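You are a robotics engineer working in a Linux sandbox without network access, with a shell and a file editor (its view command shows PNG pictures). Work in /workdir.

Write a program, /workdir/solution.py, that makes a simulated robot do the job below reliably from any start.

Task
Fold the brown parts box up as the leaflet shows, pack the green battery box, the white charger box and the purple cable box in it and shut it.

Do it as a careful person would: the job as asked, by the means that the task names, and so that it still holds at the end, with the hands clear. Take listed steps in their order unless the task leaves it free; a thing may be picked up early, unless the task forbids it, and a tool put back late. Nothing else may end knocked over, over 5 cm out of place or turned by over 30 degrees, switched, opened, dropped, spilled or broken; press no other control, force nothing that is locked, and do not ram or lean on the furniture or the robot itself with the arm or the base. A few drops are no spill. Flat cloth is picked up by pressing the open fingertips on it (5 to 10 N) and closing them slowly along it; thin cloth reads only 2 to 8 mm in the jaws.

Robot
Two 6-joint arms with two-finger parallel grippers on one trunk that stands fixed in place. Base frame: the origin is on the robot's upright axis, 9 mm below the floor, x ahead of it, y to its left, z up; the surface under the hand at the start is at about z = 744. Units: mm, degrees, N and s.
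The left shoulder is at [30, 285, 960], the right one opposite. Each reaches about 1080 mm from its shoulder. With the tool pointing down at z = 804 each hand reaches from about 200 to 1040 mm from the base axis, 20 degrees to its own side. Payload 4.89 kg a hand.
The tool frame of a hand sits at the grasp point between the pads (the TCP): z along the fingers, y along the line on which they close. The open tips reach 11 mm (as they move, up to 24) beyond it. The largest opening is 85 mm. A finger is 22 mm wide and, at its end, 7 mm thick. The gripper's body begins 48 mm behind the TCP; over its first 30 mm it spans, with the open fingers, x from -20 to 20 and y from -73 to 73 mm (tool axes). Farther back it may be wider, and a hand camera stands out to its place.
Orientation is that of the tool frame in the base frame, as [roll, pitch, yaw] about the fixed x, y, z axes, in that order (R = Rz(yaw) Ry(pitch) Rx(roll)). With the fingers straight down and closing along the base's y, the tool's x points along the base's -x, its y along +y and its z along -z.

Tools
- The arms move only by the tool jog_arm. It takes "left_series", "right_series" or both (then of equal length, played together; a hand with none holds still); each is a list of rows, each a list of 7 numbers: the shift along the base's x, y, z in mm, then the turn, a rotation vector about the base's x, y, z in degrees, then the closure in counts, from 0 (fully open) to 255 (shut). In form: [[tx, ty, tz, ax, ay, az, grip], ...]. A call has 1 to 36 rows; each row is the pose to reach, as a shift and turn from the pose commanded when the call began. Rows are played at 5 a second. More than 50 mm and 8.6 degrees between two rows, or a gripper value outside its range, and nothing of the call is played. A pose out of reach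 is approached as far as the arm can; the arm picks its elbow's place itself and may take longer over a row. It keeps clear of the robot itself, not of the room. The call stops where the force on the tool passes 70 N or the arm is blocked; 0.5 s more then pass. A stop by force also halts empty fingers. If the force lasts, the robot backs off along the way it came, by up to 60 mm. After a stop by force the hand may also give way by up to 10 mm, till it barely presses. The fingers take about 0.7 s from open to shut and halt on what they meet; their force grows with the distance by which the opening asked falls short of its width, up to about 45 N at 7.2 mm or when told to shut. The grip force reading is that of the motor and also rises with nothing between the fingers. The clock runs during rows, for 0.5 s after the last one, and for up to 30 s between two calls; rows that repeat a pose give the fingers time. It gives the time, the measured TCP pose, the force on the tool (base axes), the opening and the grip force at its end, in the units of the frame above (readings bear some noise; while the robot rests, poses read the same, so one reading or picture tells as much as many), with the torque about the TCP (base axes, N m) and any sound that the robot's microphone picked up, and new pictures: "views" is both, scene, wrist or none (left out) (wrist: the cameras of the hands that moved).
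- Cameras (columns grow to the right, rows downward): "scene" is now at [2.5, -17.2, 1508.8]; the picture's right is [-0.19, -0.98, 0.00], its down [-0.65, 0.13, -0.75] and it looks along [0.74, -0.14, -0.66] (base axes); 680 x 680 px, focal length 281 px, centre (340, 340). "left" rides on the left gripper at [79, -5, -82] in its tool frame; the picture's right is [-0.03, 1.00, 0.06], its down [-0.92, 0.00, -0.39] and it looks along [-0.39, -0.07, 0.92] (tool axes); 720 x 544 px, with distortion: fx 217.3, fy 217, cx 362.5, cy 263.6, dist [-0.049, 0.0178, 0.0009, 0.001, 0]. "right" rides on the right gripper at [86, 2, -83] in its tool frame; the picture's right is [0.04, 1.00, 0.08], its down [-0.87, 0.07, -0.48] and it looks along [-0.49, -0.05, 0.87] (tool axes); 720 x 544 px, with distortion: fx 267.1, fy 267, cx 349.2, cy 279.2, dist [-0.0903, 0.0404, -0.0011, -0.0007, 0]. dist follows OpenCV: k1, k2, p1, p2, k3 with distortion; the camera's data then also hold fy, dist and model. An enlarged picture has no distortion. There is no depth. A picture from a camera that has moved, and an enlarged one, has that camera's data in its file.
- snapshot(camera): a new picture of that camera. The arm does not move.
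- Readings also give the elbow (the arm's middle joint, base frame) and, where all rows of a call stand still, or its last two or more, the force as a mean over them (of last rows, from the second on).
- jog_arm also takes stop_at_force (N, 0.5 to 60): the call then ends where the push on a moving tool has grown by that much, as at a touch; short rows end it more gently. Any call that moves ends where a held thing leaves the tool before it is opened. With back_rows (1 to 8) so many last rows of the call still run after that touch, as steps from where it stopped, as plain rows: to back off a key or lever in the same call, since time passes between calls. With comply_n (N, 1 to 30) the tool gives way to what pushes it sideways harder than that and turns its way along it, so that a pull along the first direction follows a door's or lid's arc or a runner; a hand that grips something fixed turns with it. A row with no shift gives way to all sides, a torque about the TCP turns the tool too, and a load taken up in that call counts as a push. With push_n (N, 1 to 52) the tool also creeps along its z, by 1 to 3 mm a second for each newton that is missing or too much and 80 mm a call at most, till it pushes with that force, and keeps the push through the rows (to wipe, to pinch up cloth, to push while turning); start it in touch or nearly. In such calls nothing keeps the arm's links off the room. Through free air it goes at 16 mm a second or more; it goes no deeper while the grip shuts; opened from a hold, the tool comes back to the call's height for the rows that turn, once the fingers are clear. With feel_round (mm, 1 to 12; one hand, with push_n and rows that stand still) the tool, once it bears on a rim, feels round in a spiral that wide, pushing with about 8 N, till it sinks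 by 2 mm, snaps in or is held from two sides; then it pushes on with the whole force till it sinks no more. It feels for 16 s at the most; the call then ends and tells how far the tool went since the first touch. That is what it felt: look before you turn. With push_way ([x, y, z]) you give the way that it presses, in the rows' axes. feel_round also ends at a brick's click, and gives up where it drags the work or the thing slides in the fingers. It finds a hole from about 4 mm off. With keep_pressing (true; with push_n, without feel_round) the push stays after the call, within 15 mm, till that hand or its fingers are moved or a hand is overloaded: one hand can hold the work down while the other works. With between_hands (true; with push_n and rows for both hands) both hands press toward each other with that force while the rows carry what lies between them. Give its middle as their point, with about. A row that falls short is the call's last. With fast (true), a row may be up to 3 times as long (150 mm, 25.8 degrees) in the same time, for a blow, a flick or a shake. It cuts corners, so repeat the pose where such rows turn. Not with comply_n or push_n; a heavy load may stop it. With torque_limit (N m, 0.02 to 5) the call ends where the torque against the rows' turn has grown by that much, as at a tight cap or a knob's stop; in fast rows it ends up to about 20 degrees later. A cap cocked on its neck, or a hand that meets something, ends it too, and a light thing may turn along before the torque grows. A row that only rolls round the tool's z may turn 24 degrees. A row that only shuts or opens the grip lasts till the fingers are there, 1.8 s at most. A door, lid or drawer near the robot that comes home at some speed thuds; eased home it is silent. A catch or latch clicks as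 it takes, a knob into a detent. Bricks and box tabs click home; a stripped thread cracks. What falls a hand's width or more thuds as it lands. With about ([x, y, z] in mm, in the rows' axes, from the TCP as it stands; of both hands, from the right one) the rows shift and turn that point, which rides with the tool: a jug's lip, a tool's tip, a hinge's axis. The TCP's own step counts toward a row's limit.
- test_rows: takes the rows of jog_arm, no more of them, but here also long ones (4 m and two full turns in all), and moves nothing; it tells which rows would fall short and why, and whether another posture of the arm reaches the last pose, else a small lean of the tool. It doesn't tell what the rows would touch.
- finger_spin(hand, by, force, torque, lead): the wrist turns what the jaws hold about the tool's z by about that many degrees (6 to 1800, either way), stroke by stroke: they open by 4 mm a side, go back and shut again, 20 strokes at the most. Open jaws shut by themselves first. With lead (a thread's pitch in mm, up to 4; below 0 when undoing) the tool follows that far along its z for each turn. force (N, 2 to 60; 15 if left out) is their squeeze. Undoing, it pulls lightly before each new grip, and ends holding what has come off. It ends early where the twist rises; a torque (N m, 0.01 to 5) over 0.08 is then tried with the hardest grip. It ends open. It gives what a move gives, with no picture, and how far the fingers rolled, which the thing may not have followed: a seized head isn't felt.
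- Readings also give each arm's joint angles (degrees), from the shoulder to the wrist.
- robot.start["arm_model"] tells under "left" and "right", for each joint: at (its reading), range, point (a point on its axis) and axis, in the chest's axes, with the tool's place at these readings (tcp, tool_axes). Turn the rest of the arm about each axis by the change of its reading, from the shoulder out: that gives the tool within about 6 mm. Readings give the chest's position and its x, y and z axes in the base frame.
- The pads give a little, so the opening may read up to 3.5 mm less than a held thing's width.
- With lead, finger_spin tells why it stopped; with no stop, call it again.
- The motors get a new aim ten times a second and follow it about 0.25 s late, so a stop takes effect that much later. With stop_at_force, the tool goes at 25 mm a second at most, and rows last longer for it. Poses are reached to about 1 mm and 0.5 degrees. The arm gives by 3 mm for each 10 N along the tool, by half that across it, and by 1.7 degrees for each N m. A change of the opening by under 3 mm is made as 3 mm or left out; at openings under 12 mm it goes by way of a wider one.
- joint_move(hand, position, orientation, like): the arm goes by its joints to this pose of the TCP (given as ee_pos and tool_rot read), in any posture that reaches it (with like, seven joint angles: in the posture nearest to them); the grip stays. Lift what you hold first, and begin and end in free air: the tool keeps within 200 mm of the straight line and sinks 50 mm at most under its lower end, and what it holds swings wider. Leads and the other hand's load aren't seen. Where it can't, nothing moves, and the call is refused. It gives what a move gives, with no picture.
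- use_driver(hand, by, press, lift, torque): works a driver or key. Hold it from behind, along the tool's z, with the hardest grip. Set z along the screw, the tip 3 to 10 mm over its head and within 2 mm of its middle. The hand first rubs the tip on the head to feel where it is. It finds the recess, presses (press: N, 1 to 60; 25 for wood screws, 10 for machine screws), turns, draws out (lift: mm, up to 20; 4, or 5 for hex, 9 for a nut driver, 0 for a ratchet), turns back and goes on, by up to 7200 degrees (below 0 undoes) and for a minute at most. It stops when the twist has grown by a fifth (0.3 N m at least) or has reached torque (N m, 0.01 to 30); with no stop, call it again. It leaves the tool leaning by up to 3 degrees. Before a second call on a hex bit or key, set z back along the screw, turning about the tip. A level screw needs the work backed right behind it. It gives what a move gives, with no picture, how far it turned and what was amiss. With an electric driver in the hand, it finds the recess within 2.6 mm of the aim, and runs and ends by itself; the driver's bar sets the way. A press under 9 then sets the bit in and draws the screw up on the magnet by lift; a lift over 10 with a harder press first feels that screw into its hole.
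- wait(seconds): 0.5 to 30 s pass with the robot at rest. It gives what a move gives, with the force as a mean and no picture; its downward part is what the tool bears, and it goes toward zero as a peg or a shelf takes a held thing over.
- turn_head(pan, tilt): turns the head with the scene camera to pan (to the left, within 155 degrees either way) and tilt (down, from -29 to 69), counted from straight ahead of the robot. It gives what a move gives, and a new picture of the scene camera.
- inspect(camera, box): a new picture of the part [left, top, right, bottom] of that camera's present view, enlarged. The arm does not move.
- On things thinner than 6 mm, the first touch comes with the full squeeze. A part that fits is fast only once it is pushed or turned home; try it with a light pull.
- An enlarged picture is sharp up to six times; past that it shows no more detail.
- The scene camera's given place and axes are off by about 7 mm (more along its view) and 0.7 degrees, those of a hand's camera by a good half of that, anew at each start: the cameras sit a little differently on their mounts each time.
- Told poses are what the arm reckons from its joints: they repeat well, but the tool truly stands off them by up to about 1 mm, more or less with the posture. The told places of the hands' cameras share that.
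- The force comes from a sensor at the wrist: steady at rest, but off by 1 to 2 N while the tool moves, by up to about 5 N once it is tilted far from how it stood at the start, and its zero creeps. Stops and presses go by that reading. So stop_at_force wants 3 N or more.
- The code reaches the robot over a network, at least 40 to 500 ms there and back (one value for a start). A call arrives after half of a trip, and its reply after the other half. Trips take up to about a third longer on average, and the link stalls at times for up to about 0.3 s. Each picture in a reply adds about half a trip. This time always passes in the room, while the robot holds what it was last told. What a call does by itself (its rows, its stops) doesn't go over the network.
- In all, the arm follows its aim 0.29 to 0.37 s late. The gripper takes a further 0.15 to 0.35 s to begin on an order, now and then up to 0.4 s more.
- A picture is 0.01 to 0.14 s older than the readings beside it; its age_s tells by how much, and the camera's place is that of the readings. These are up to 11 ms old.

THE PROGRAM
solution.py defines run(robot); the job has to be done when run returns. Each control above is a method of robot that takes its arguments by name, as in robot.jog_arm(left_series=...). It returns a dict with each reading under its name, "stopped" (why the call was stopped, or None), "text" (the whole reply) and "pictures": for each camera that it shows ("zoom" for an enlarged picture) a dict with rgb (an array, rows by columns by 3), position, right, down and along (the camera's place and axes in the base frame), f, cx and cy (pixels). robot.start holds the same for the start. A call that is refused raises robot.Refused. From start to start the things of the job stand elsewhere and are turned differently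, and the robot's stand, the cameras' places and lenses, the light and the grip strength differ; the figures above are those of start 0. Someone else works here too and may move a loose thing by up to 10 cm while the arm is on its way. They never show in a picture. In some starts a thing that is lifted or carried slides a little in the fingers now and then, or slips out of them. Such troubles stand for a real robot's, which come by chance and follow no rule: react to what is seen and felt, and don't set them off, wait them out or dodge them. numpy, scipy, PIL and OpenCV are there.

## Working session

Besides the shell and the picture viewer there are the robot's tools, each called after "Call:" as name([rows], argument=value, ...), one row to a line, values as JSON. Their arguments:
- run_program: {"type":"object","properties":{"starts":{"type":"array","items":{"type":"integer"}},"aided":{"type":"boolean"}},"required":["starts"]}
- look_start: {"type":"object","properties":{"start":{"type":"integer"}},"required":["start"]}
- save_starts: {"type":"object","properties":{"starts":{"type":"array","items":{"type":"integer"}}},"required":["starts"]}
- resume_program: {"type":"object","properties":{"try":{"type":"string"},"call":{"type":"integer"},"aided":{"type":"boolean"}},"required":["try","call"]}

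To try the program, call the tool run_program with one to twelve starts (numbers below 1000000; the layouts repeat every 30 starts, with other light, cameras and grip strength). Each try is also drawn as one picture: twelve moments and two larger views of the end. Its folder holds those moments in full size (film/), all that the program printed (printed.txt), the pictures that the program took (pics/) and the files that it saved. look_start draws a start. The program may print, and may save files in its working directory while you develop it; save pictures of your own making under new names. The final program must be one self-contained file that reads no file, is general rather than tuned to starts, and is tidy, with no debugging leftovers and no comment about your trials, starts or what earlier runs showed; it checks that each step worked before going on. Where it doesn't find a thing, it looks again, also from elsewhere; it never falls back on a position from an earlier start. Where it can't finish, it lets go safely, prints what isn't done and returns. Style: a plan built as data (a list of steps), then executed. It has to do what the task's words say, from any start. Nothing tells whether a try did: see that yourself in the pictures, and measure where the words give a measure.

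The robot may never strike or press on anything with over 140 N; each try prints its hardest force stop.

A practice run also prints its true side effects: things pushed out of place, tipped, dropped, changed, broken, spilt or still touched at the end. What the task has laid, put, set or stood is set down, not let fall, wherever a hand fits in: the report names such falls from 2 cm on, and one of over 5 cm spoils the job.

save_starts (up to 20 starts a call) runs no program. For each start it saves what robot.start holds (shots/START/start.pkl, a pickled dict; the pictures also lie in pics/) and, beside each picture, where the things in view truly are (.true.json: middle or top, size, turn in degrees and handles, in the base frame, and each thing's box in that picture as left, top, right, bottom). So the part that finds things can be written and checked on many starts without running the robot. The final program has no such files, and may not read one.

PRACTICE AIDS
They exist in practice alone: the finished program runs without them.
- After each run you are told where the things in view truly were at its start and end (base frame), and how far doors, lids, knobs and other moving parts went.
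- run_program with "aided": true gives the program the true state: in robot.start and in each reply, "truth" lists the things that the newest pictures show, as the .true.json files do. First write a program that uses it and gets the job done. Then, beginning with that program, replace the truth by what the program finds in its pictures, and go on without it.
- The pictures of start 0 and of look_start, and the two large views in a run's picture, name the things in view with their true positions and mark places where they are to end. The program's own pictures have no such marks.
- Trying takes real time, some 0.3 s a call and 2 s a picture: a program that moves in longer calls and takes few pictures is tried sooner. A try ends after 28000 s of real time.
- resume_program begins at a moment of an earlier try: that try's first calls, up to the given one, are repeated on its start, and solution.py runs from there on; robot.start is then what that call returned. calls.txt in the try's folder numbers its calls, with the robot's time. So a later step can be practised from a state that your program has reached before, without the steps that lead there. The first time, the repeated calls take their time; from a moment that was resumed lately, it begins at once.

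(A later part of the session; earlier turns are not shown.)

```bash
cd /workdir && cat dev/src/34_room.py dev/src/50_plan.py dev/lib.py dev/hooks.py dev/mc.py
```

```text
# ---------------------------------------------------------------- the room

LEVELS = np.arange(30.0, 271, 30)
WALL_GAP = 15.0
# From this far in front of the bench on, a door frame may stand out from a side wall by this much.
FRAME_AHEAD, FRAME_OUT = 288.0, 132.0


def unlike(tones, tone=(0, 0)):
    return np.hypot(tones[..., WARM] - tone[WARM], tones[..., GREEN] - tone[GREEN])


class Room:
    """The bench, what stands on it and the walls round it, from views of the flat blank's surroundings."""

    def __init__(self, views, head_view, blank):
        self.top, self.casts = blank.origin[2], {}
        points = map_points(self.top)
        card = covered(map(blank.outline, PANELS))
        self.bare, self.card = ~card & (distance_from(card) < 200), vec(0.6, 0, 0)
        maps = [self.balanced(view).tones_at(points) for view in views]
        self.card = np.median(np.concatenate([tones[clear & card] for tones, clear in maps]), axis=0)
        self.bare = sum(clear & self.is_bench(tones) for tones, clear in maps) > 0.7 * sum(clear for _, clear in maps)
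        parts = ndimage.label(opened(self.bare, 3) | (distance_from(card) < 16))[0]
        self.bare &= parts == parts[card][0]
        self.find_edges(points, card)
        self.bare |= card & (self.inside(points) > 0)
        self.find_heights(points, views, [clear & self.is_level(tones, card) for tones, clear in maps])
        self.walls = [(side, end + side * WALL_GAP) for side, end in zip((-1, 1), self.ends)
                      if self.corner_shows(head_view, end)]

    def balanced(self, view):
        """The view with its tones counted from the bench's, which undoes its camera's colour cast."""
        tones, clear = view.tones_at(map_points(self.top)[::2, ::2])
        tones = tones[clear & self.bare[::2, ::2]] + view.cast
        if view.camera not in self.casts and len(tones) >= 20:
            self.casts[view.camera] = np.median(tones[tones[:, WARM] <= np.percentile(tones[:, WARM], 25)], axis=0)
        cast = self.casts.get(view.camera, view.cast)
        bench = tones[unlike(tones, cast) < 0.17]
        if len(bench) >= 20:
            cast = np.median(bench, axis=0)
        view.tones -= cast - view.cast
        view.cast, view.card_warmth = cast, self.card[WARM]
        return view

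    def is_bench(self, tones):
        return unlike(tones) < 0.16 * self.card[WARM]

    def is_card(self, tones):
        return (tones[..., WARM] > 0.72 * self.card[WARM]) & (np.abs(tones[..., GREEN] - self.card[GREEN]) < 0.2)

    def is_level(self, tones, card):
        """Cells of a map that show nothing but the plain bench or the blank."""
        rough = cv2.morphologyEx(tones[..., LIGHT], cv2.MORPH_GRADIENT, np.ones((3, 3))) > 0.16
        plain = np.where(card, self.is_card(tones), self.is_bench(tones) & ~rough)
        plain |= np.maximum(distance_from(card), distance_from(~card)) < 12
        return opened(cv2.medianBlur(np.uint8(plain), 3), 9)

    def find_edges(self, points, card):
        columns = np.flatnonzero(self.bare.any(0))
        rows = self.bare.argmax(0)[columns]
        rim = points[rows, columns][distance_from(card)[rows, columns] > 20]
        if len(rim) < 80:
            raise Trouble("the bench's front edge is not in sight")
        depths = rim @ np.column_stack([heading(a) for a in np.arange(-55, 55, 0.5)])
        votes = (np.abs(depths[:, None] - depths) < 5).sum(1)
        point, angle = np.unravel_index(votes.argmax(), votes.shape)
        rim = rim[np.abs(depths[:, angle] - depths[point, angle]) < 6]
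        self.inward = unit(vec(1, -np.polyfit(rim[:, 1], rim[:, 0], 1)[0], 0))
        self.leftward = cross(Z, self.inward)
        self.edge = rim.mean(0) - self.inward * CELL
        depth, along = self.local(points[self.bare])
        self.depth, self.ends = np.percentile(depth, 99.9), np.percentile(along, (0.2, 99.8)) + (-6, 6)

    def find_heights(self, points, views, level_maps):
        """Whatever hides the bench is taken to stand as high as no view sees through it."""
        blocked = opened(~np.any(level_maps, axis=0) & (self.inside(points) > 10), 7)
        self.heights = np.zeros(MAP_SHAPE)
        for level in LEVELS:
            self.heights[blocked] = level
            for view, flat in zip(views, level_maps):
                spread = (view.at[2] - self.top) / max(view.at[2] - self.top - level, 10)
                row, column = (view.at[:2] - MAP_CORNER) / CELL * (1 - spread)
                blocked &= cv2.warpAffine(np.uint8(flat), np.array([[spread, 0, column], [0, spread, row]]),
                                          MAP_SHAPE[::-1], flags=cv2.WARP_INVERSE_MAP) == 0
            blocked = opened(blocked, 3)
        self.from_tall = distance_from(self.heights > 60) - 10

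    def corner_shows(self, view, end):
        """Whether the dark upright line of a room's corner rises behind an end of the bench."""
        tones, clear = view.tones_at(np.array([[self.point(self.depth + WALL_GAP, end + beyond) + Z * up
                                                for beyond in range(-200, 201, 5)] for up in range(100, 800, 20)]))
        light = np.ma.array(tones[..., LIGHT], mask=~clear)
        dips = np.ma.minimum(light[:, :-20], light[:, 20:]) - light[:, 10:-10]
        return dips.count(0)[30] < 3 or np.ma.median(dips, axis=0)[dips.count(0) >= 3].max() > 0.06

    def local(self, points):
        """How far points lie behind the bench's front edge, and how far to the left along it."""
        return (points - self.edge) @ self.inward, (points - self.edge) @ self.leftward

    def point(self, depth, along):
        return self.edge + self.inward * depth + self.leftward * along

    def inside(self, points):
        depth, along = self.local(points)
        return np.min([depth, self.depth - depth, along - self.ends[0], self.ends[1] - along], axis=0)

    def free(self, points):
        """Level distance from the tall things on the bench."""
        cells = np.clip(np.round((points[..., :2] - MAP_CORNER) / CELL), 0, vec(*MAP_SHAPE) - 1).astype(int)
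        return self.from_tall[cells[..., 0], cells[..., 1]]

    def clearance(self, balls):
        """How near the balls come to the tall things and to the walls."""
        points = balls[:, :3]
        depth, along = self.local(points)
        gaps = [np.maximum(self.free(points), points[:, 2] - self.top - LEVELS[-1]), self.depth + WALL_GAP - depth]
        for off in (side * (wall - along) for side, wall in self.walls):
            gaps += [off, np.hypot(np.maximum(depth + FRAME_AHEAD, 0), np.maximum(off - FRAME_OUT, 0))]
        return (np.min(gaps, axis=0) - balls[:, 3]).min()


# ---------------------------------------------------------------- the plan

Step = namedtuple("Step", "title skill options hold expect", defaults=({}, None, {}))

ON_FAR_SIDE = Hold(FRONT, -122, -20, (0, -30), 32)
FOR_SIDES = Hold(FRONT, 0, -35, (10, -30), 22)
FOR_FRONT = Hold(BACK, 0, 20, (10, 35, LIDWARD), 24)
ON_FRONT_WALL = Hold(BACK, -10, -102, (10, 38, LIDWARD), 26)
BY_FRONT_WALL = Hold(BACK, 0, 5, (10, 38, LIDWARD), 26)
FOR_BACK = Hold(FRONT, 0, 10, (10, -30, FRONTWARD), 22)
ON_LID = Hold(FRONT, 0, 195, (10, -30), 24)
SQUARE = (82, 100)
TRIES = 3

# Card springs back, so each crease is bent well past the angle that it is to keep.
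PLAN = [
    Step("find the blank and the bench", Folder.survey),
    Step("choose a place to work", Folder.choose_spot),
    Step("clear the way there", Folder.make_room),
    Step("slide the blank to the bench's edge", Folder.drag),
    Step("clear the room round it", Folder.make_room),
    Step("break the far side's crease", Folder.break_far_side, dict(to=43), ON_FAR_SIDE, {"far side": (3, 45)}),
    Step("fold the near side up", Folder.sweep,
         dict(name="near side", x=153.3, y=45, lean=(36, 15), first=-6, to=156), FOR_SIDES, {"near side": (64, 105)}),
    Step("fold the far side up", Folder.sweep,
         dict(name="far side", x=-153.3, y=50, lean=(0, 28), first=11, to=156), FOR_SIDES, {"far side": (64, 105)}),
    Step("turn the near front ear in", Folder.fold_ear, dict(role=FRONT, name="near front ear", lean=(0, -15), to=140),
         FOR_FRONT, {"near side": (58, 105), "near front ear": (66, 112)}),
    Step("turn the far front ear in", Folder.fold_ear, dict(role=FRONT, name="far front ear", lean=(10, -15), to=140),
         FOR_FRONT, {"far side": (58, 105), "far front ear": (66, 112)}),
    Step("break the inner wall's creases", Folder.lift,
         dict(role=FRONT, name="wall top", away=(45, 0, 0),
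              keys=[(25, 90, -174, 38, -14), (80, 70, -174, 45, -30), (122, 70, -174, 45, -30)]),
         ON_FRONT_WALL, {"wall top": (38, 90)}),
    Step("fold the front wall up", Folder.lift,
         dict(role=FRONT, name="front wall", away=(42, 0, 0),
              keys=[(25, 94, -120, 38, -30), (80, 78, -120, 45, -30), (94, 78, -120, 45, -30)]),
         BY_FRONT_WALL, {"front wall": (36, 80)}),
    Step("roll the inner wall over the ears", Folder.roll_front_wall,
         expect={"front wall": (76, 100), "near side": SQUARE, "far side": SQUARE}),
    Step("press its tabs home", Folder.seat_tabs, expect={"front wall": SQUARE}),
    Step("turn the near back ear in", Folder.fold_ear, dict(role=BACK, name="near back ear", lean=(-5, 15), to=170),
         FOR_BACK, {"near back ear": (83, 115)}),
    Step("turn the far back ear in", Folder.fold_ear, dict(role=BACK, name="far back ear", lean=(8, 20), to=170),
         FOR_BACK, {"far back ear": (83, 115)}),
    Step("fold the back wall up", Folder.lift_back_wall,
         dict(keys=[(25, 90, 112, 70, 0), (80, 88, 110, 74, 40), (92, 88, 110, 74, 40)]),
         FOR_BACK, {"back wall": (18, 60), "front wall": SQUARE}),
    Step("fold the far wing", Folder.fold_far_wing,
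         dict(hold=ON_LID, keys=[(0, -131, 247, 0, 50), (90, -131, 240, 0, 45), (160, -131, 230, 0, 35),
                                 (172, -131, 230, 0, 35)]), expect={"far wing": (80, 115)}),
    Step("fold the flap", Folder.lift,
         dict(role=BACK, name="flap", away=(0, 15, 0),
              keys=[(0, 78, 312, 42, 4), (30, 76, 312, 40, 6), (65, 66, 314, 20, 18), (100, 45, 315, 10, 22)]),
         ON_LID, {"flap": (38, 80)}),
    Step("fold the near wing", Folder.lift,
         dict(role=BACK, name="near wing", away=(15, 0, 0),
              keys=[(0, 133, 225, 38, 25), (90, 131, 225, 36, 25), (160, 131, 215, 25, 25), (172, 131, 215, 25, 25)]),
         ON_LID, {"near wing": (80, 115)}),
    Step("stand the carton on the bench", Folder.rock_back),
    Step("pack the green battery box", Folder.pack, dict(name="green battery box")),
    Step("pack the white charger box", Folder.pack, dict(name="white charger box")),
    Step("pack the purple cable box", Folder.pack, dict(name="purple cable box")),
    Step("see that all three lie in the carton", Folder.check_contents),
    Step("shut the lid with its wings and flap inside", Folder.shut,
         expect={"lid": (86, 102), "front wall": SQUARE}),
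]


def carry_out(folder, step):
    """Does one step, and sees whether the panels then stand as they should."""
    folder.hold(step.hold)
    step.skill(folder, **step.options)
    if step.expect:
        folder.park(*(role for role in (FRONT, BACK) if not folder.held or role != folder.held.role))
        folder.look(*step.expect)
    for name, (least, most) in step.expect.items():
        if not least <= folder.carton.angles[name] <= most:
            raise Trouble(f"the {name} stands at {folder.carton.angles[name]:.0f} degrees")


def recover(folder, step):
    """Lets go and looks at how things lie now."""
    folder.let_go()
    if folder.spot:
        folder.park(FRONT, BACK)
        folder.look(*step.expect)


def run(robot):
    def worked(action, step):
        try:
            action(folder, step)
        except (Trouble, robot.Refused) as trouble:
            print(f"{step.title}: {trouble}")
            return False
        return True

    folder = Folder(robot)
    for index, step in enumerate(PLAN):
        for _ in range(TRIES):
            if worked(carry_out, step):
                break
            worked(recover, step)
        else:
            print("Not done:", "; ".join(later.title for later in PLAN[index:]))
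            return
    print("The carton is folded, packed and shut.")
import glob,pickle,json,time,sys
for f in sorted(glob.glob('/workdir/dev/src/*.py')): exec(compile(open(f).read(),f,'exec'),globals())
np.set_printoptions(precision=1,suppress=True,linewidth=200)
class FakeRobot:
    Refused=KeyError
    def __init__(s,start): s.start=start
def shot(s):
    st=pickle.load(open(f'/workdir/shots/{s}/start.pkl','rb')); T={}
    for f in glob.glob(f'/workdir/shots/{s}/pics/*.true.json'): T.update({t['name']:t for t in json.load(open(f))['things']})
    return Rig(FakeRobot(st)),st,T
def show(ims,cols,w=None):
    ims=[np.uint8(np.clip(i*255. if i.dtype!=np.uint8 else i,0,255)) for i in ims]; ims=[np.dstack([i]*3) if i.ndim==2 else i for i in ims]
    w=w or ims[0].shape[1]; h=int(ims[0].shape[0]*w/ims[0].shape[1]); ims=[cv2.resize(i,(w,h),interpolation=cv2.INTER_AREA) for i in ims]
    ims+=[ims[0]*0]*(-len(ims)%cols); cv2.imwrite('/workdir/dev/v.png',np.vstack([np.hstack(ims[i:i+cols]) for i in range(0,len(ims),cols)])[...,::-1])
def survey_data(s):
    rig,st,T=shot(s); D=pickle.load(open(f'/workdir/runs/026_start{s}/data.pkl','rb')); out=[]
    for d in D:
        if d[0]=='touch': touch=d[1]; continue
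        rig.reply=d[3]; v=View(d[2],d[1],rig); v.tag=d[0]; v.rgb=d[2]['rgb']; out.append(v); T.update(d[4])
    return rig,out,T,touch
SURVEYS=(1,4,7,10,17,20,25)
import os
def calibrated(s):
    rig,V,T,touch=survey_data(s); f=f'/tmp/cal{s}.pkl'
    if not os.path.exists(f):
        c,_=spot_blank(V[:3],740); c.origin[2]=touch-2; c,m=calibrate([v for v in V if v.tag in('look','zoom')],c,True); pickle.dump((c.origin,c.bearing,m),open(f,'wb'))
    o,b,m=pickle.load(open(f,'rb'))
    for v in V: v.mounted(m[v.camera])
    return rig,V,T,Carton(o,b,1 if sin(b)<0 else -1)
def overlay(v,c,rgb=None):
    im=np.uint8(255*((v.rgb if rgb is None else rgb)/255)**.75); p=c.marks()[0]
    for q in v.pixels(p[~c.hides(p,v.at)]): cv2.circle(im,tuple(np.int32(np.clip(q,-99,9999)*8)),10,(255,0,0),-1,cv2.LINE_AA,3)
    return im
def start_balls(rig): return np.vstack([rig.arms[h].balls(rig.aim[h]) for h in HANDS])
def item_err(it,b):
    if it is None: return 'NONE'
    k=int(b['size'][1]>b['size'][0]); return ','.join(f'{x:.0f}' for x in [*(it.at-b['centre'])[:2],wrap(it.bearing-b['yaw']-90*k,180),*(it.size[:2]-sorted(b['size'][:2])[::-1])])
def ints(v): return ','.join(str(int(round(x))) for x in v)
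def staged(s):
    """Folder for a saved start, from its first pictures and the true places"""
    rig,st,T=shot(s); j=Folder(FakeRobot(st)); b=T['brown parts box']; V=list(j.eyes.first.values()); f=f'/tmp/mounts{s}.pkl'
    c=Carton((*b['centre'][:2],b['foot_top_z'][0]),b['yaw']+90,1)
    j.room=Room(V,j.eyes.first['scene'],c); c.handed=1 if heading(c.bearing)@j.room.leftward<0 else -1; j.carton=c
    for n in USUAL_SIZES:
        if n in T:
            t=T[n]; k=int(t['size'][1]>t['size'][0]); j.items[n]=Item(vec(*t['centre'][:2],c.origin[2]),t['yaw']+90*k,vec(*sorted(t['size'][:2])[::-1],t['size'][2]))
    return j
import zlib
_h=open('/workdir/dev/hooks.py').read(); exec(_h[_h.index('def thaw'):_h.index('JOB = [')]); exec(_h[_h.index('def short'):_h.index('def true_carton')])
def rundir(r): return sorted(glob.glob(f'/workdir/runs/{r}')+glob.glob(f'/workdir/runs/{r}_*'))[0]
def state(r,i):
    _,n,j,rig=pickle.loads(zlib.decompress(open(f'{rundir(r)}/state{i}.pkl','rb').read())); j=thaw(j); j.rig=j.eyes.rig=thaw(rig); j.room.__dict__.setdefault('casts',{}); Carton.locked=(); j.__dict__.setdefault('laid_in',set()); return j
def dumped(r,f,j):
    """a look/item dump with its views"""
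    d=thaw(pickle.load(open(f'{rundir(r)}/{f}.pkl','rb'))); j.rig.reply=d['reply']; V=[]
    for n,cam,p in d['shots']:
        p['rgb']=cv2.imread(picfile(r,n))[...,::-1]; v=j.room.balanced(j.eyes.view('scene' if cam=='zoom' else cam,p)); v.rgb=p['rgb']; V.append(v)
    return d,V
def picfile(r,n):
    calls=[int(l.split()[0]) for l in open(rundir(r)+'/calls.txt') if l.split()[-1] in('inspect','snapshot','turn_head')]
    files=sorted(glob.glob(rundir(r)+'/pics/*.png'),key=lambda f:int(f.split('/')[-1].split('_')[0]))
    return files[calls.index(n)-len(calls)]

# ======================= DEV HOOKS
import builtins, pickle, base64, traceback, time, zlib, sys
np.set_printoptions(precision=1, suppress=True, linewidth=220)
_log = open('log.txt', 'w')
def print(*a, **k): builtins.print(*a, **k, file=_log, flush=True)
KNOWN = set('stopped text time pictures truth arm_model taken'.split() + ['chest position', 'chest axes', 'head pan, tilt'] + [h + '_' + k for h in HANDS for k in ('ee_pos', 'tool_rot', 'ft_force', 'ft_torque', 'grip_width', 'finger_force', 'joint angles', 'elbow')])
def ints(v): return ','.join(str(int(round(x))) for x in v)
def truth_of(r): return {x['name'].replace('brown parts box ', ''): x for x in r.get('truth', [])}
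class Counting:
    def __init__(s, r, n): s._r = r; s.n = n; s.start = r.start; s.Refused = r.Refused; s.T = truth_of(r.start); s.shots = []
    def __getattr__(s, k):
        f = getattr(s._r, k)
        def call(**kw):
            s.n += 1; r = f(**kw); s.T.update(truth_of(r))
            for cam, p in r.get('pictures', {}).items(): s.shots.append((s.n, cam, {a: b for a, b in p.items() if a != 'rgb'}))
            for key in r:
                if key not in KNOWN and 'joints allow' not in key and 'mean force' not in key and 'times; it' not in key and 'so far' not in key and 'stopped in row' not in key: print('   NOTE', s.n, key[:60], str(r[key])[:70])
            if r.get('stopped') and ('stop_at_force' not in kw or kw['stop_at_force'] > 10): print('   STOP', s.n, r['stopped'][:80])
            return r
        return call
def dev_name(job, k):
    a, b = ('near', 'far') if job.carton.handed > 0 else ('far', 'near')
    return k.replace('right', a).replace('left', b).replace('lid wing', 'wing').replace('lid flap', 'flap')
def short(n): return ''.join(w[0] + 'g' * (w == 'wing') for w in n.split()) if ' ' in n else n
def true_carton(job):
    T = job.rig.robot.T; b = T.get('brown parts box')
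    if not b: return None
    c = job.carton.changed(); c.bearing = b['yaw'] + 90; c.angles['floor'] = b['tilt'] if b['tilt'] > 3 else 0
    c.origin[:2] = (vec(*b['centre']) - c.way(0, 79.7 * (1 - cos(b['tilt'])), 0))[:2]
    for k, v in T.items():
        if 'now' in v and dev_name(job, k) in PANELS: c.angles[dev_name(job, k)] = v['now']
    return c
SHOWN = {}
def freeze(o):
    if isinstance(o, tuple) and hasattr(o, '_fields'): return ('__nt', type(o).__name__, [freeze(v) for v in o])
    if isinstance(o, dict): return {k: freeze(v) for k, v in o.items() if k != 'pictures'}
    if isinstance(o, list): return [freeze(v) for v in o]
    if type(o).__name__ in globals() and hasattr(o, '__dict__'): return ('__ob', type(o).__name__, freeze({k: (v[:, :1] if k == 'clear' else np.float16(np.round(np.minimum(v, 300) / 2) * 2) if k == 'from_tall' else v) for k, v in o.__dict__.items() if k not in ('robot', 'rig', 'tones')}))
    return o
def thaw(o):
    if isinstance(o, tuple) and len(o) == 3 and isinstance(o[0], str) and o[0] == '__nt': return globals()[o[1]](*[thaw(v) for v in o[2]])
    if isinstance(o, tuple) and len(o) == 3 and isinstance(o[0], str) and o[0] == '__ob':
        c = globals()[o[1]]; x = c.__new__(c); x.__dict__.update(thaw(o[2])); return x
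    if isinstance(o, dict): return {k: thaw(v) for k, v in o.items()}
    if isinstance(o, list): return [thaw(v) for v in o]
    if isinstance(o, np.ndarray) and o.dtype == np.float16: return np.float32(o)
    return o
JOB = [None]
def hook(owner, name):
    def deco(f):
        old = owner[name] if isinstance(owner, dict) else getattr(owner, name); new = lambda *a, **k: f(old, *a, **k)
        owner.__setitem__(name, new) if isinstance(owner, dict) else setattr(owner, name, new)
    return deco
@hook(globals(), 'track')
def _(old, views, carton, loose):
    job = JOB[0]; R = job.rig.robot; t0 = time.process_time(); c = old(views, carton, loose); t = true_carton(job)
    pickle.dump(freeze(dict(shots=R.shots[-len(views):], reply=job.rig.reply, prior=carton, loose=loose, got=c, true=t)), open(f'look{R.n:03d}.pkl', 'wb'))
    ref = t or c; parts = []
    for n in PANELS:
        bad = t and abs(c.angles[n] - t.angles[n]) > (5 if n not in ('wall top', 'inner wall') and t.angles[n] > -3 else 15)
        if abs(ref.angles[n] - SHOWN.get(n, 0)) > 2.5 or (bad and abs(c.angles[n] - SHOWN.get(n + '!', 1e3)) > 4):
            parts.append(f'{short(n)}={ref.angles[n]:.0f}' + (f'!{c.angles[n]:.0f}' if bad else '')); SHOWN[n] = ref.angles[n]; SHOWN[n + '!'] = c.angles[n]
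    err = [*t.local(c.origin)[:2], wrap(c.bearing - t.bearing)] if t else [0, 0, 0]; moved = [*carton.local(c.origin)[:2], wrap(c.bearing - carton.bearing)]; ag = agreement(views, c)
    if parts or np.abs(err).max() > 2.5 or np.abs(moved).max() > 2.5 or ag < .7:
        print(f'  look {R.n} a{ag * 100:.0f}', *(['mv', ints(moved)] if np.abs(moved).max() > 2.5 else []), *(['err', ints(err)] if np.abs(err).max() > 1.5 else []), *parts)
    return t if TRUTH and t else c
@hook(Worker, 'see_item')
def _(old, job, name, views, near=None):
    was = job.items.get(name); it = old(job, name, views, near); R = job.rig.robot; b = R.T.get(name)
    pickle.dump(freeze(dict(shots=R.shots[-len(views):], reply=job.rig.reply, carton=job.carton, items=job.items, near=near, name=name, got=it, true=b)), open(f'item{R.n:03d}{name[0]}.pkl', 'wb'))
    if it is None: print('  item', R.n, name[:6], 'NONE')
    elif b:
        k = int(b['size'][1] > b['size'][0]); e = [*(it.at - b['centre'])[:2], wrap(it.bearing - b['yaw'] - 90 * k, 90), *(it.size[:2] - sorted(b['size'][:2])[::-1])]
        if np.abs(e).max() > (3 if near is not None else 6): print('  item', R.n, name[:6], 'err', ints(e))
    if it is not None and was is not None and norm(was.at - it.at) > 12: print('  item', R.n, name[:6], 'moved', ints((it.at - was.at)[:2]))
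    return it
@hook(Packer, 'pick')
def _(old, job, name, grasp):
    old(job, name, grasp); h = grasp.hand
    print('  pick', job.rig.robot.n, name[:6], *grasp, f"w{width_in(grasp, job.items[name]):.1f} ask{job.rig.aim[h].opening:.1f} got{job.rig.opening(h):.1f} {job.rig.reply[h + '_finger_force']}N")
@hook(Packer, 'slide')
def _(old, job, name): print('  slide', job.rig.robot.n, name[:6]); return old(job, name)
@hook(Folder, 'gently')
def _(old, job, hand, *a):
    try: old(job, hand, *a)
    finally:
        if DEVMARKS:
            job.eyes.zoom(job.carton.point(0, 70, 30), 260); t = true_carton(job)
            print('  mark', job.rig.robot.n, 'F', ints(job.rig.force(hand) @ job.carton.axes), t and ints(job.carton.local(t.origin)[:2]), *(f'{short(n)}={t.angles[n]:.0f}' for n in PANELS if t and abs(t.angles[n] - SHOWN.get(n, 0)) > 5))
class Stop(Exception): pass
FULL = list(PLAN)
@hook(globals(), 'carry_out')
def _(old, job, step):
    JOB[0] = job; i = next(k for k, s in enumerate(FULL) if s is step); R = job.rig.robot
    old(job, step); more = ''
    if i == 0: more = f"top {job.room.top:.1f}/{R.T.get('brown parts box', {}).get('foot_top_z', [0])[0]} edge {ints(job.room.point(0, job.room.local(vec(0, 0, 0))[1])[:2])} walls {len(job.room.walls)} handed {job.carton.handed}"
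    if i == 1: more = f'spot {ints(job.spot.origin[:2])} {job.spot.bearing:.0f} from {ints(job.carton.origin[:2])} {job.carton.bearing:.0f} aside {[n[:5] for n in job.lying_in(job.work_area(job.spot))]}'
    print(f"[{i} {step.skill.__name__} {R.n} t{job.rig.reply['time']:.0f}]", more)
    open(f'state{i}.pkl', 'wb').write(zlib.compress(pickle.dumps((i + 1, R.n, freeze(job), freeze(job.rig)))))
    if i == STOP: raise Stop()
@hook(globals(), 'run')
def _(old, robot):
    R = Counting(robot, 0)
    if STATE:
        first, R.n, job, rig = pickle.loads(zlib.decompress(base64.b64decode(STATE))); job = thaw(job); job.rig = job.eyes.rig = thaw(rig); job.rig.robot = job.eyes.robot = R
        SHOWN.update(job.carton.angles); del PLAN[:first]; Folder.__init__ = lambda s, r: s.__dict__.update(job.__dict__)
    try: old(R)
    except Stop: pass
    except Exception: print(traceback.format_exc()[-900:])
"""mc.py SEED N: dry packing of one box from random places, in rooms of real runs"""
import sys; ARGS=sys.argv[1:]; sys.argv=['x','0']
exec(open('/workdir/dev/dry.py').read())
rng=np.random.default_rng(int(ARGS[0])); runs=[d.split('/')[-2] for d in sorted(glob.glob('/workdir/runs/03*/state20.pkl'))]; DID=[]
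def slide(j,n):
    hand,pose,shift=next(j.slides(n),[None]*3)
    if not hand: raise Trouble('no hand')
    j.travel(hand,shifted(pose,Z*12)); j.rig.move(hand,[pose,shifted(pose,shift)],20); j.rise(hand,HOVER); j.items[n]=j.items[n]._replace(at=j.items[n].at+shift); j.park(FRONT,BACK); DID.append('S')
Packer.slide=slide
def pick(j,n,g,old=Packer.pick): DID.append('P'); old(j,n,g)
Packer.pick=pick; tally={}
for k in range(int(ARGS[1])):
    r=runs[rng.integers(len(runs))] if k else '031_start32'; J[0]=None; j=state(r,20); J[0]=j; j.see_item=lambda n,*a:j.items[n]; j.eyes.whole=lambda h:None; j.room.balanced=lambda v:v
    step=PLAN[21+rng.integers(3)*(k>0)]; n=step.options['name']; it=j.items[n]
    while k:
        it=it._replace(at=j.room.point(rng.uniform(60,470),rng.uniform(j.room.ends[0]+110,j.room.ends[1]-150)),bearing=rng.uniform(0,180)); P=j.obstacles(n); P[:,2]=it.at[2]+5
        if item_gap(it,P).min()>15 and j.room.free(item_corners(it)).min()>25 and norm(it.at[:2])<1190: break
    j.items[n]=it; DID.clear(); REP.clear(); t0=time.time(); res='ok'
    try: carry_out(j,step)
    except Trouble as t: res=str(t)[-22:]
    key=''.join(DID)+' '+res; tally[key]=tally.get(key,0)+1; bad='; '.join(f'{a} {v:.0f}' for a,(v,i) in REP.items() if v<-4)
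    if res!='ok' or bad or not k or time.time()-t0>25: print(r[-2:],n[0],ints(np.array(j.room.local(it.at))-(0,j.room.ends[0])),'free%.0f'%j.room.free(it.at),key,bad,'%.0fs'%(time.time()-t0),flush=True)
print(tally)
```

```bash
cd /workdir && cat dev/src/44_folding.py
```

```text
# ---------------------------------------------------------------- folding

FOLDING_DEPTH = 55.0
PACKING_PLACE = (-71, -30, 0)
WORK_ZONE = ((200, -235), (200, 375), (-205, 375), (-205, -235))
ROLLED_WALL = ["front wall", "wall top", "inner wall"]
DRAG_POINTS = {FRONT: (-110, -50), BACK: (200, 110)}

# Fingertip place and lean of the poses in which the folding takes each arm farthest out.
OUTERMOST = {
    FRONT: [((-122, -20, 5), (0, -30)), ((112, -170, 22), (42, -22)), ((0, -150, 45), (0, -52)),
            ((100, -270, 200), (0, -15)), ((0, 195, 5), (10, -30)), ((-70, -120, 200), (0, -10))],
    BACK: [((-180, 247, 170), (0, 50)), ((126, 115, 7), (64, 10)), ((159, 225, -25), (38, 25)),
           ((66, 330, 0), (33, 12)), ((-87, 276, 118), (0, 52, LIDWARD)), ((-175, 50, 70), (0, 28)),
           ((180, 45, -24), (36, 15))],
}

# Edges of the shut fingers, from the fingertips, in the tool's axes.
FINGER_POINTS = np.array([(sx * x, sy * y, -back) for x, y, first in ((11, 7, 0), (7.5, 12, 7))
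                          for back in np.arange(first, 45, 0.5) for sx in (-1, 1) for sy in (-1, 1)])

Hold = namedtuple("Hold", "role x y lean force")


def stages_between(first, last, step):
    spin = wrap(last.bearing - first.bearing)
    return [first.changed(shift=(last.origin - first.origin) * share, spin=spin * share)
            for share in np.linspace(0, 1, int(first.apart(last) / step) + 2)]


def pressing(carton, x, y, lean):
    """Pose with the shut fingertips on a point of the card that lies on the bench."""
    axes = carton.leaning(*lean)
    return tip_pose(carton.point(x, y, CARD + tip_extent(axes, Z)), axes)


def pushing(carton, name, x, y, axes, bite):
    """Pose in which the shut fingers bear on a panel's outside at its edge point (x, y)."""
    placed = carton.placing(name)[0]
    out, normal, up = placed @ PANELS[name].outward, placed[:, 2], -axes[:, 2]
    if up @ normal > 0:
        along, above = unit([up @ out, up @ normal])
        out, normal = along * out + above * normal, along * normal - above * out
    return tip_pose(carton.on(name, x, y) - bite * out - normal * (CARD / 2 + tip_extent(axes, normal)), axes)


def bearing_on(carton, name, x, y, axes):
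    """Pose with the fingertips behind a panel's point (x, y) and the fingers touching the panel."""
    placed = carton.placing(name)[0]
    points = FINGER_POINTS @ axes.T @ placed
    under = within(points + (x, y, 0), PANELS[name].outline) > 0
    return tip_pose(carton.on(name, x, y) - placed[:, 2] * (CARD / 2 + points[under, 2].max()), axes)


def keyed(keys, value):
    """The other columns of a table where its first one has this value."""
    table = np.array(keys, float)
    return [np.interp(value, table[:, 0], column) for column in table[:, 1:].T]


def fold_path(carton, name, keys):
    """Poses, by angle, that bend a panel's crease; a key is (angle, x, y, lean near, lean lidward)."""
    path, touched = {}, "inner wall" if name == "wall top" else name
    for angle in spaced(0, keys[-1][0], 5):
        x, y, *lean = keyed(keys, angle)
        bent = carton.changed({"floor": 0, "back wall": 0, "lid": 0, name: angle})
        path[angle] = bearing_on(bent, touched, x, y, carton.leaning(*lean))
    return path


class Folder(Packer):
    """Folds the carton at the bench's edge, where the fingers get under what hangs over it."""

    def choose_spot(self):
        """Picks a place along the edge that leaves the arms room and needs little clearing and dragging."""
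        room, c = self.room, self.carton

        def leeways(spot):
            return vec(room.free(spot.marks()[0]).min(), *(
                self.margin(self.hand(role), [tip_pose(spot.point(*tip), spot.leaning(*lean))])
                for role, poses in OUTERMOST.items() for tip, lean in poses))

        def cost(spot):
            cramped = 25 * np.exp(-leeways(spot) / 12).sum()
            return cramped + c.apart(spot) / 30 + 5 * len(self.lying_in(self.work_area(spot)))

        bearing = atan2(room.inward[1], room.inward[0]) - 90 * c.handed
        self.spot = min((Carton(room.point(FOLDING_DEPTH, along), bearing, c.handed)
                         for along in np.arange(room.ends[0] + 200, room.ends[1] - 200, 15)), key=cost)
        if leeways(self.spot).min() < -15:
            raise Trouble("there is no place at the bench's edge that both hands can work at")

    def work_area(self, spot):
        """The cells that the blank sweeps on its way to a spot, and those that the hands need there."""
        swept = covered(stage.outline(name) for stage in stages_between(self.carton, spot, 40) for name in PANELS)
        return (distance_from(swept) < 12) | covered([np.array([spot.point(x, y, 0) for x, y in WORK_ZONE])])

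    def lying_in(self, cells):
        return [name for name, item in self.items.items() if (covered([item_corners(item)[:4]]) & cells).any()]

    def make_room(self):
        """Sets the boxes aside that lie where the blank and the hands have to go."""
        self.search(*USUAL_SIZES)
        for _ in range(8):
            area = self.work_area(self.spot)
            names = self.lying_in(area)
            if not names:
                return
            self.set_aside(max(names, key=lambda name: len(self.grasps(name, self.items[name]))), area)
            self.park(FRONT, BACK)
            self.look()
        raise Trouble("the boxes still lie in the way")

    def riding(self, role, stages):
        """Poses in which a fingertip rides on the blank, with the bench under it and room for the arm."""
        def leeway(poses):
            ends = poses[0], poses[-1]
            return min(10, self.margin(self.hand(role), [*ends, shifted(ends[0], Z * HOVER)]),
                       *(self.room.inside(tip_of(pose)) - 8 for pose in ends))

        return max(([pressing(stage, x, y, (near, 15 * np.sign(y))) for stage in stages]
                    for y in DRAG_POINTS[role] for x in (30, 0, -40, -80) for near in (15, 35)), key=leeway)

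    def drag(self):
        """Slides the flat blank to its spot with a fingertip of each hand."""
        for _ in range(8):
            before = self.carton
            if before.apart(self.spot) < 8:
                return
            paths = {self.hand(role): self.riding(role, stages_between(before, self.spot, 8)) for role in DRAG_POINTS}
            for hand, path in paths.items():
                self.travel(hand, shifted(path[0], Z * HOVER))
            self.look()
            if before.apart(self.carton) > 15:
                self.make_room()
                continue
            sunk = {hand: self.press(hand, path[0], 7) for hand, path in paths.items()}
            self.rig.play({hand: [shifted(pose, sunk[hand]) for pose in [*path, path[-1]]]
                           + [shifted(path[-1], Z * up) for up in (8, HOVER)] for hand, path in paths.items()})
            self.carton = self.spot.changed(shift=0.06 * (before.origin - self.spot.origin))
            self.look()
        raise Trouble("the blank does not come to the bench's edge")

    def press(self, hand, pose, force):
        self.travel(hand, shifted(pose, Z * 12))
        return self.bear_down(hand, pose, force)

    def bear_down(self, hand, pose, force):
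        """Presses on the card from just above it; gives how far the aim then lies from the pose."""
        zero = self.rig.force(hand)[2]
        self.rig.move(hand, [shifted(pose, -Z * force / 3)], 6)
        for _ in range(5):
            lack = force - (self.rig.force(hand)[2] - zero)
            if abs(lack) < 0.25 * force:
                return self.rig.aim[hand].at - pose.at
            self.rig.move(hand, [shifted(self.rig.aim[hand], -Z * np.clip(lack / 2.5, -6, 6))], 6)
        raise Trouble("the hand does not come to bear on the card")

    def gently(self, hand, poses, step, limit=25):
        if self.rig.move(hand, poses, step, stop_at_force=limit):
            raise Trouble("the card jams")

    def close_in(self, role, x, y, lean):
        """Brings a hand over a point of the carton and looks again, in case it was moved meanwhile."""
        c = self.carton
        self.travel(self.hand(role), tip_pose(c.point(x, y, c.height() + 45), c.leaning(*lean)))
        self.look()

    def hold(self, hold):
        """Has one hand keep the card down, or none; a hand that is free waits aside."""
        if hold != self.held:
            if self.held:
                self.rise(self.hand(self.held.role), 40)
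            self.held = None
            self.park(*(role for role in (FRONT, BACK) if not hold or role != hold.role))
        if hold != self.held:
            self.close_in(*hold[:4])
            self.press(self.hand(hold.role), pressing(self.carton, *hold[1:4]), hold.force)
            self.held = hold

    def break_far_side(self, to):
        """Levers the blank up against the held far side, which then stands off the bench by a finger's edge."""
        c, hand = self.carton, self.hand(BACK)
        under = pushing(c, "near side", 153.3, 45, c.leaning(36, 15), 14)
        entry = [shifted(under, c.way(25, 0, -6)), shifted(under, -Z * 6)]
        arc = [shifted(under, c.way(cos(angle) - 1, 0, sin(angle)) * 254.2) for angle in spaced(0, to, 3)]
        self.travel(hand, entry[0])
        self.rig.move(hand, [*entry, *arc, arc[-1], arc[-1], *arc[::-1], *entry[::-1]], 15)
        self.hold(None)
        c.angles["far side"] = 15

    def sweep(self, name, x, y, lean, first, to):
        """Pushes a side over by its edge."""
        c, hand = self.carton, self.hand(BACK)
        axes, out = c.leaning(*lean), c.way(np.sign(x), 0, 0)
        path = {}
        for angle in spaced(first, to, 6):
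            pose = pushing(c.changed({name: angle}), name, x, y, axes, 11)
            too_low = self.room.top + 2 + tip_extent(axes, Z) - tip_of(pose)[2]
            path[angle] = shifted(pose, Z * max(0, too_low) * (x < 0))
        self.travel(hand, shifted(path[first], out * 18))
        self.bend(hand, name, path, out * 6)

    def bend(self, hand, name, path, away):
        """Follows a path of poses by angle, lets the card spring back, and draws the hand away."""
        poses, kept = list(path.values()), set_after(max(path))
        self.gently(hand, poses + poses[-1:] * 2, 10)
        back = [pose for angle, pose in path.items() if angle > kept - 10][::-2]
        self.rig.move(hand, [*back, shifted(back[-1], away)], 16)
        self.carton.angles[name] = kept

    def fold_ear(self, role, name, lean, to):
        c, hand = self.carton, self.hand(role)
        axes, (x, y) = c.leaning(*lean), np.sign(PANELS[name].crease[:2]) * (119, 117)
        path = {}
        for angle in spaced(-20, to, 8):
            bent = c.changed({name: angle})
            normal = bent.placing(name)[0][:, 2]
            stand = CARD / 2 + tip_extent(axes, normal) + 33 * max(0, -axes[:, 2] @ normal)
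            path[angle] = tip_pose(bent.on(name, x, y) - normal * stand, axes)
        self.travel(hand, path[-20])
        self.bend(hand, name, path, Z)

    def slide_back(self, x, y):
        """If the carton has wandered, the holding hand slides it till this point of it lies as planned."""
        for _ in range(3):
            off = self.spot.point(x, y, 0) - self.carton.point(x, y, 0)
            if -5 < off @ self.room.inward < 15 and norm(off) < 30:
                return
            hand = self.hand(self.held.role)
            self.rig.move(hand, [shifted(self.rig.aim[hand], off)] * 2, 5)
            self.carton = self.carton.changed(shift=off)
            self.look()
        raise Trouble("the carton does not slide back to the bench's edge")

    def lift(self, role, name, keys, away):
        """Folds a panel up by its end that hangs over the bench's edge."""
        self.slide_back(*keys[0][1:3])
        c, hand = self.carton, self.hand(role)
        path = fold_path(c, name, keys)
        self.travel(hand, shifted(path[0], c.way(26, 0, -5)))
        self.rig.move(hand, [shifted(path[0], -Z * 5)], 12)
        self.bend(hand, name, path, c.way(*away))

    def lift_back_wall(self, keys):
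        """The hand lies nearly level under the lid, and comes upright before it leaves."""
        self.lift(BACK, "back wall", keys, (30, 0, 0))
        self.rig.move(self.hand(BACK), [tip_pose(self.carton.point(170, 110, 30), self.carton.leaning(25, 20))], 15)
        self.carton.angles["back wall"] = 31

    def pinch_side(self, name):
        """The back hand's jaws hold a side upright."""
        c, hand, x = self.carton, self.hand(BACK), PANELS[name].crease[0]
        pose = tip_pose(c.point(x, 30, 32), c.leaning(0, 25, LIDWARD))
        self.travel(hand, shifted(pose, c.way(np.sign(x) * 6, 0, 0))._replace(opening=46))
        self.rig.move(hand, [pose] * 6)

    def unpinch(self, hand, opening=46):
        self.grip(hand, opening)
        self.rise(hand, HOVER)

    def roll_front_wall(self):
        """One pad keeps the front wall up while the other rolls the inner wall down over the ears."""
        def jaws(angle, lean, depth, opening=39):
            wall = c.changed({"front wall": angle})
            touch = wall.on("front wall", 0, depth - 131.7) - wall.placing("front wall")[0][:, 2] * CARD / 2
            return tip_pose(touch + c.way(0, cos(lean), sin(lean)) * opening / 2, c.leaning(0, -lean), opening)

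        self.close_in(BACK, -101, 30, (0, 25, LIDWARD))
        c, hand, self.rig.clicks = self.carton, self.hand(FRONT), 0
        self.pinch_side("far side")
        self.travel(hand, shifted(jaws(45, 52, 6), c.way(0, -45, 0)))
        self.gently(hand, [jaws(angle, 52, 6) for angle in spaced(45, 84, 4)] + [
            jaws(*key) for key in ((84, 45, 6), (85, 38, 7), (86, 30, 8), (87, 22, 8), (88, 15, 8))], 6)
        self.unpinch(self.hand(BACK))
        self.pinch_side("near side")
        self.gently(hand, [jaws(*key) for key in ((89, 5, 10), (90, 0, 16), (90, 0, 26))], 4)
        for opening, depth in ((30, 33), (21, 38), (13, 40)):
            self.rig.move(hand, [jaws(90, 0, depth, opening)], 3)
        self.rig.move(hand, [jaws(90, 0, 40, 6.5)._replace(opening=0)] * 4, 3)
        self.grip(hand, 0)
        self.unpinch(hand, 26)
        self.unpinch(self.hand(BACK))
        c.angles.update({name: 90 for name in PANELS if "front" in name or "side" in name})
        c.angles.update({"wall top": 80, "inner wall": 96})

    def seat_tabs(self):
        """Presses the top of the front wall down till both tabs have clicked into the floor."""
        c, hand = self.carton, self.hand(FRONT)
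        for x in (0, 45, -45):
            over = tip_pose(c.point(x, -76.5, 64), c.leaning(0, 0))
            self.travel(hand, shifted(over, -Z * 52)._replace(opening=36))
            self.grip(hand, 0)
            self.unpinch(hand, 36)
            self.grip(hand, 0)
            self.rig.move(hand, [over, shifted(over, -Z * 19)], 3, stop_at_force=22)
            self.rise(hand, HOVER)
            if self.rig.clicks >= 2:
                c.locked = [name for name in PANELS if name.endswith(("side", "front ear"))] + ROLLED_WALL
                c.angles.update(dict.fromkeys(c.locked, 90))
                return
        raise Trouble("the tabs did not click")

    def fold_far_wing(self, keys, hold):
        """A finger waits under the raised lid's far wing, and the lid is pressed down onto the bench."""
        def poses():
            return {angle: pose for angle, pose in fold_path(self.carton, "far wing", keys).items()
                    if tip_of(pose)[2] - tip_extent(pose.axes, Z) > self.room.top + 3}

        c, hand, holder = self.carton, self.hand(BACK), self.hand(hold.role)
        angle, first = min(poses().items())
        self.travel(hand, shifted(first, c.way(-50, 0, 30)))
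        self.rig.move(hand, [shifted(first, c.way(-10, 0, 25)), first])
        axes = c.leaning(*hold.lean)
        arc = [tip_pose(c.changed({"floor": 0, "back wall": raised, "lid": 0}).on("lid", hold.x, hold.y)
                        + Z * (CARD / 2 + tip_extent(axes, Z)), axes) for raised in spaced(60, 3, 3)]
        self.travel(holder, arc[0])
        self.rig.move(holder, arc)
        self.bear_down(holder, pressing(c, *hold[1:4]), hold.force)
        self.held = hold
        c.angles.update({"floor": 27, "back wall": 27, "lid": 0, "far wing": angle})
        self.look()
        self.bend(hand, "far wing", poses(), c.way(-10, 10, 10))

    def rock_back(self):
        """Takes the near wing, sets the carton back on its floor and draws it clear of the bench's edge."""
        self.look("floor")
        c, hand = self.carton, self.hand(BACK)
        pose = tip_pose(c.point(97.5, 225, 22), c.leaning(0, 35, LIDWARD))
        pivot, axis = c.point(0, 79.5, 0), cross(c.way(*LIDWARD), Z)
        path = [Pose(pivot + turn(axis, angle) @ (pose.at - pivot), turn(axis, angle) @ pose.axes, 0)
                for angle in spaced(max(0, c.angles["back wall"] - c.angles["floor"]), c.angles["back wall"] + 11, 4)]
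        inward = self.spot.point(*PACKING_PLACE) - c.origin
        self.travel(hand, path[0]._replace(opening=46))
        self.grip(hand, 0)
        self.rig.move(hand, [*path, shifted(path[-1], inward)], 15)
        self.unpinch(hand)
        self.carton = c.changed({"floor": 0, "back wall": c.angles["back wall"] + 4}, inward)
        self.park(BACK)
        self.look("back wall")
        if self.room.inside(self.carton.marks()[0]).min() < 8:
            raise Trouble("the carton still stands at the bench's edge")

    def shut(self):
        """Swings the lid over against a finger stop, then bends the flap in and lowers it behind the front wall."""
        def behind_lid(swing):
            wall, lean, y = keyed([(10, 10, 52, 262), (40, 40, 52, 258), (82, 75, 58, 240), (117, 89, 60, 205),
                                   (146, 89, 60, 200)], swing)
            bent = c.changed({"back wall": wall, "lid": swing - wall})
            return bearing_on(bent, "lid", 0, y, c.leaning(0, lean, LIDWARD))

        def round_corner(swing, flap, opening=48, lever=24):
            """One fingertip lies on the lid and the other on the flap."""
            bent = c.changed({"back wall": 89, "lid": swing - 89, "flap": flap})
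            back = np.sqrt(opening ** 2 - (lever * sin(flap)) ** 2) - lever * cos(flap)
            on_flap, on_lid = bent.on("flap", 0, 283.7 + lever), bent.on("lid", 0, 283.7 - back)
            _, along, up = (on_lid - on_flap) @ c.axes
            axes = c.leaning(0, -atan2(up, along))
            return tip_pose((on_flap + on_lid - axes[:, 2] * CARD) / 2, axes, opening)

        self.close_in(FRONT, 0, -100, (0, -28, FRONTWARD))
        c, front, back = self.carton, self.hand(FRONT), self.hand(BACK)
        stop = bearing_on(c, "front wall", 0, -118, c.leaning(0, -28, FRONTWARD))
        stop = tip_pose(tip_of(stop), stop.axes, 70)
        self.travel(front, shifted(stop, c.way(0, -15, 0)))
        self.rig.move(front, [stop], 5)
        swings = spaced(min(20, c.angles["back wall"] - 10), 146, 5)
        self.travel(back, shifted(behind_lid(swings[0]), c.way(0, 50, 0)))
        self.rig.move(back, [behind_lid(swing) for swing in swings if swing < 95])
        self.gently(back, [behind_lid(swing) for swing in swings if swing >= 95], 15, 15)
        c.angles.update({"back wall": 89, "lid": 57})
        self.rig.move(front, [shifted(stop, c.way(0, -70, 20))])
        self.travel(front, round_corner(138, 45))
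        self.rig.move(front, [round_corner(swing, 45) for swing in spaced(138, 148, 3)])
        stop = bearing_on(c, "back wall", 0, 120, c.leaning(0, 50, LIDWARD))
        self.rig.move(back, [shifted(behind_lid(146), c.way(0, 15, 10)), shifted(stop, c.way(0, 15, 35)),
                             shifted(stop, c.way(0, 10, 0)), stop], 15)
        tuck = [(0, 148, 45), (10, 155, 105), (17, 167.5, 105), (28, 171, -20), (35, 180.5, -20)]
        self.gently(front, [round_corner(*keyed(tuck, row)) for row in range(38)], 10, 15)
        self.rise(front, 120)
        self.rig.move(back, [shifted(stop, c.way(0, 40, 40))])
        self.carton = c.changed({"back wall": 88, "lid": 93, "flap": 87, "near wing": 90, "far wing": 92},
                                c.way(0, -6, 0))

    def let_go(self):
        """Backs off from what stopped a move, puts back what is carried, and takes both hands out of the work."""
        with suppress(Trouble):
            self.rig.back_off()
        if self.rig.carrying:
            with suppress(Trouble):
                self.put_back()
        for hand in sorted(HANDS, key=lambda hand: bool(self.held) and hand == self.hand(self.held.role)):
            with suppress(Trouble):
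                self.withdraw(hand)
        self.held = None

    def withdraw(self, hand):
        if 0.7 < self.rig.opening(hand) < 20:
            self.grip(hand, 30)
        tip = tip_of(self.rig.aim[hand])
        if self.room and self.room.inside(tip) < 0 and tip[2] < self.room.top + 45:
            self.rig.move(hand, [shifted(self.rig.aim[hand], -self.room.inward * 30)], 12)
        self.rise(hand, 80)
```

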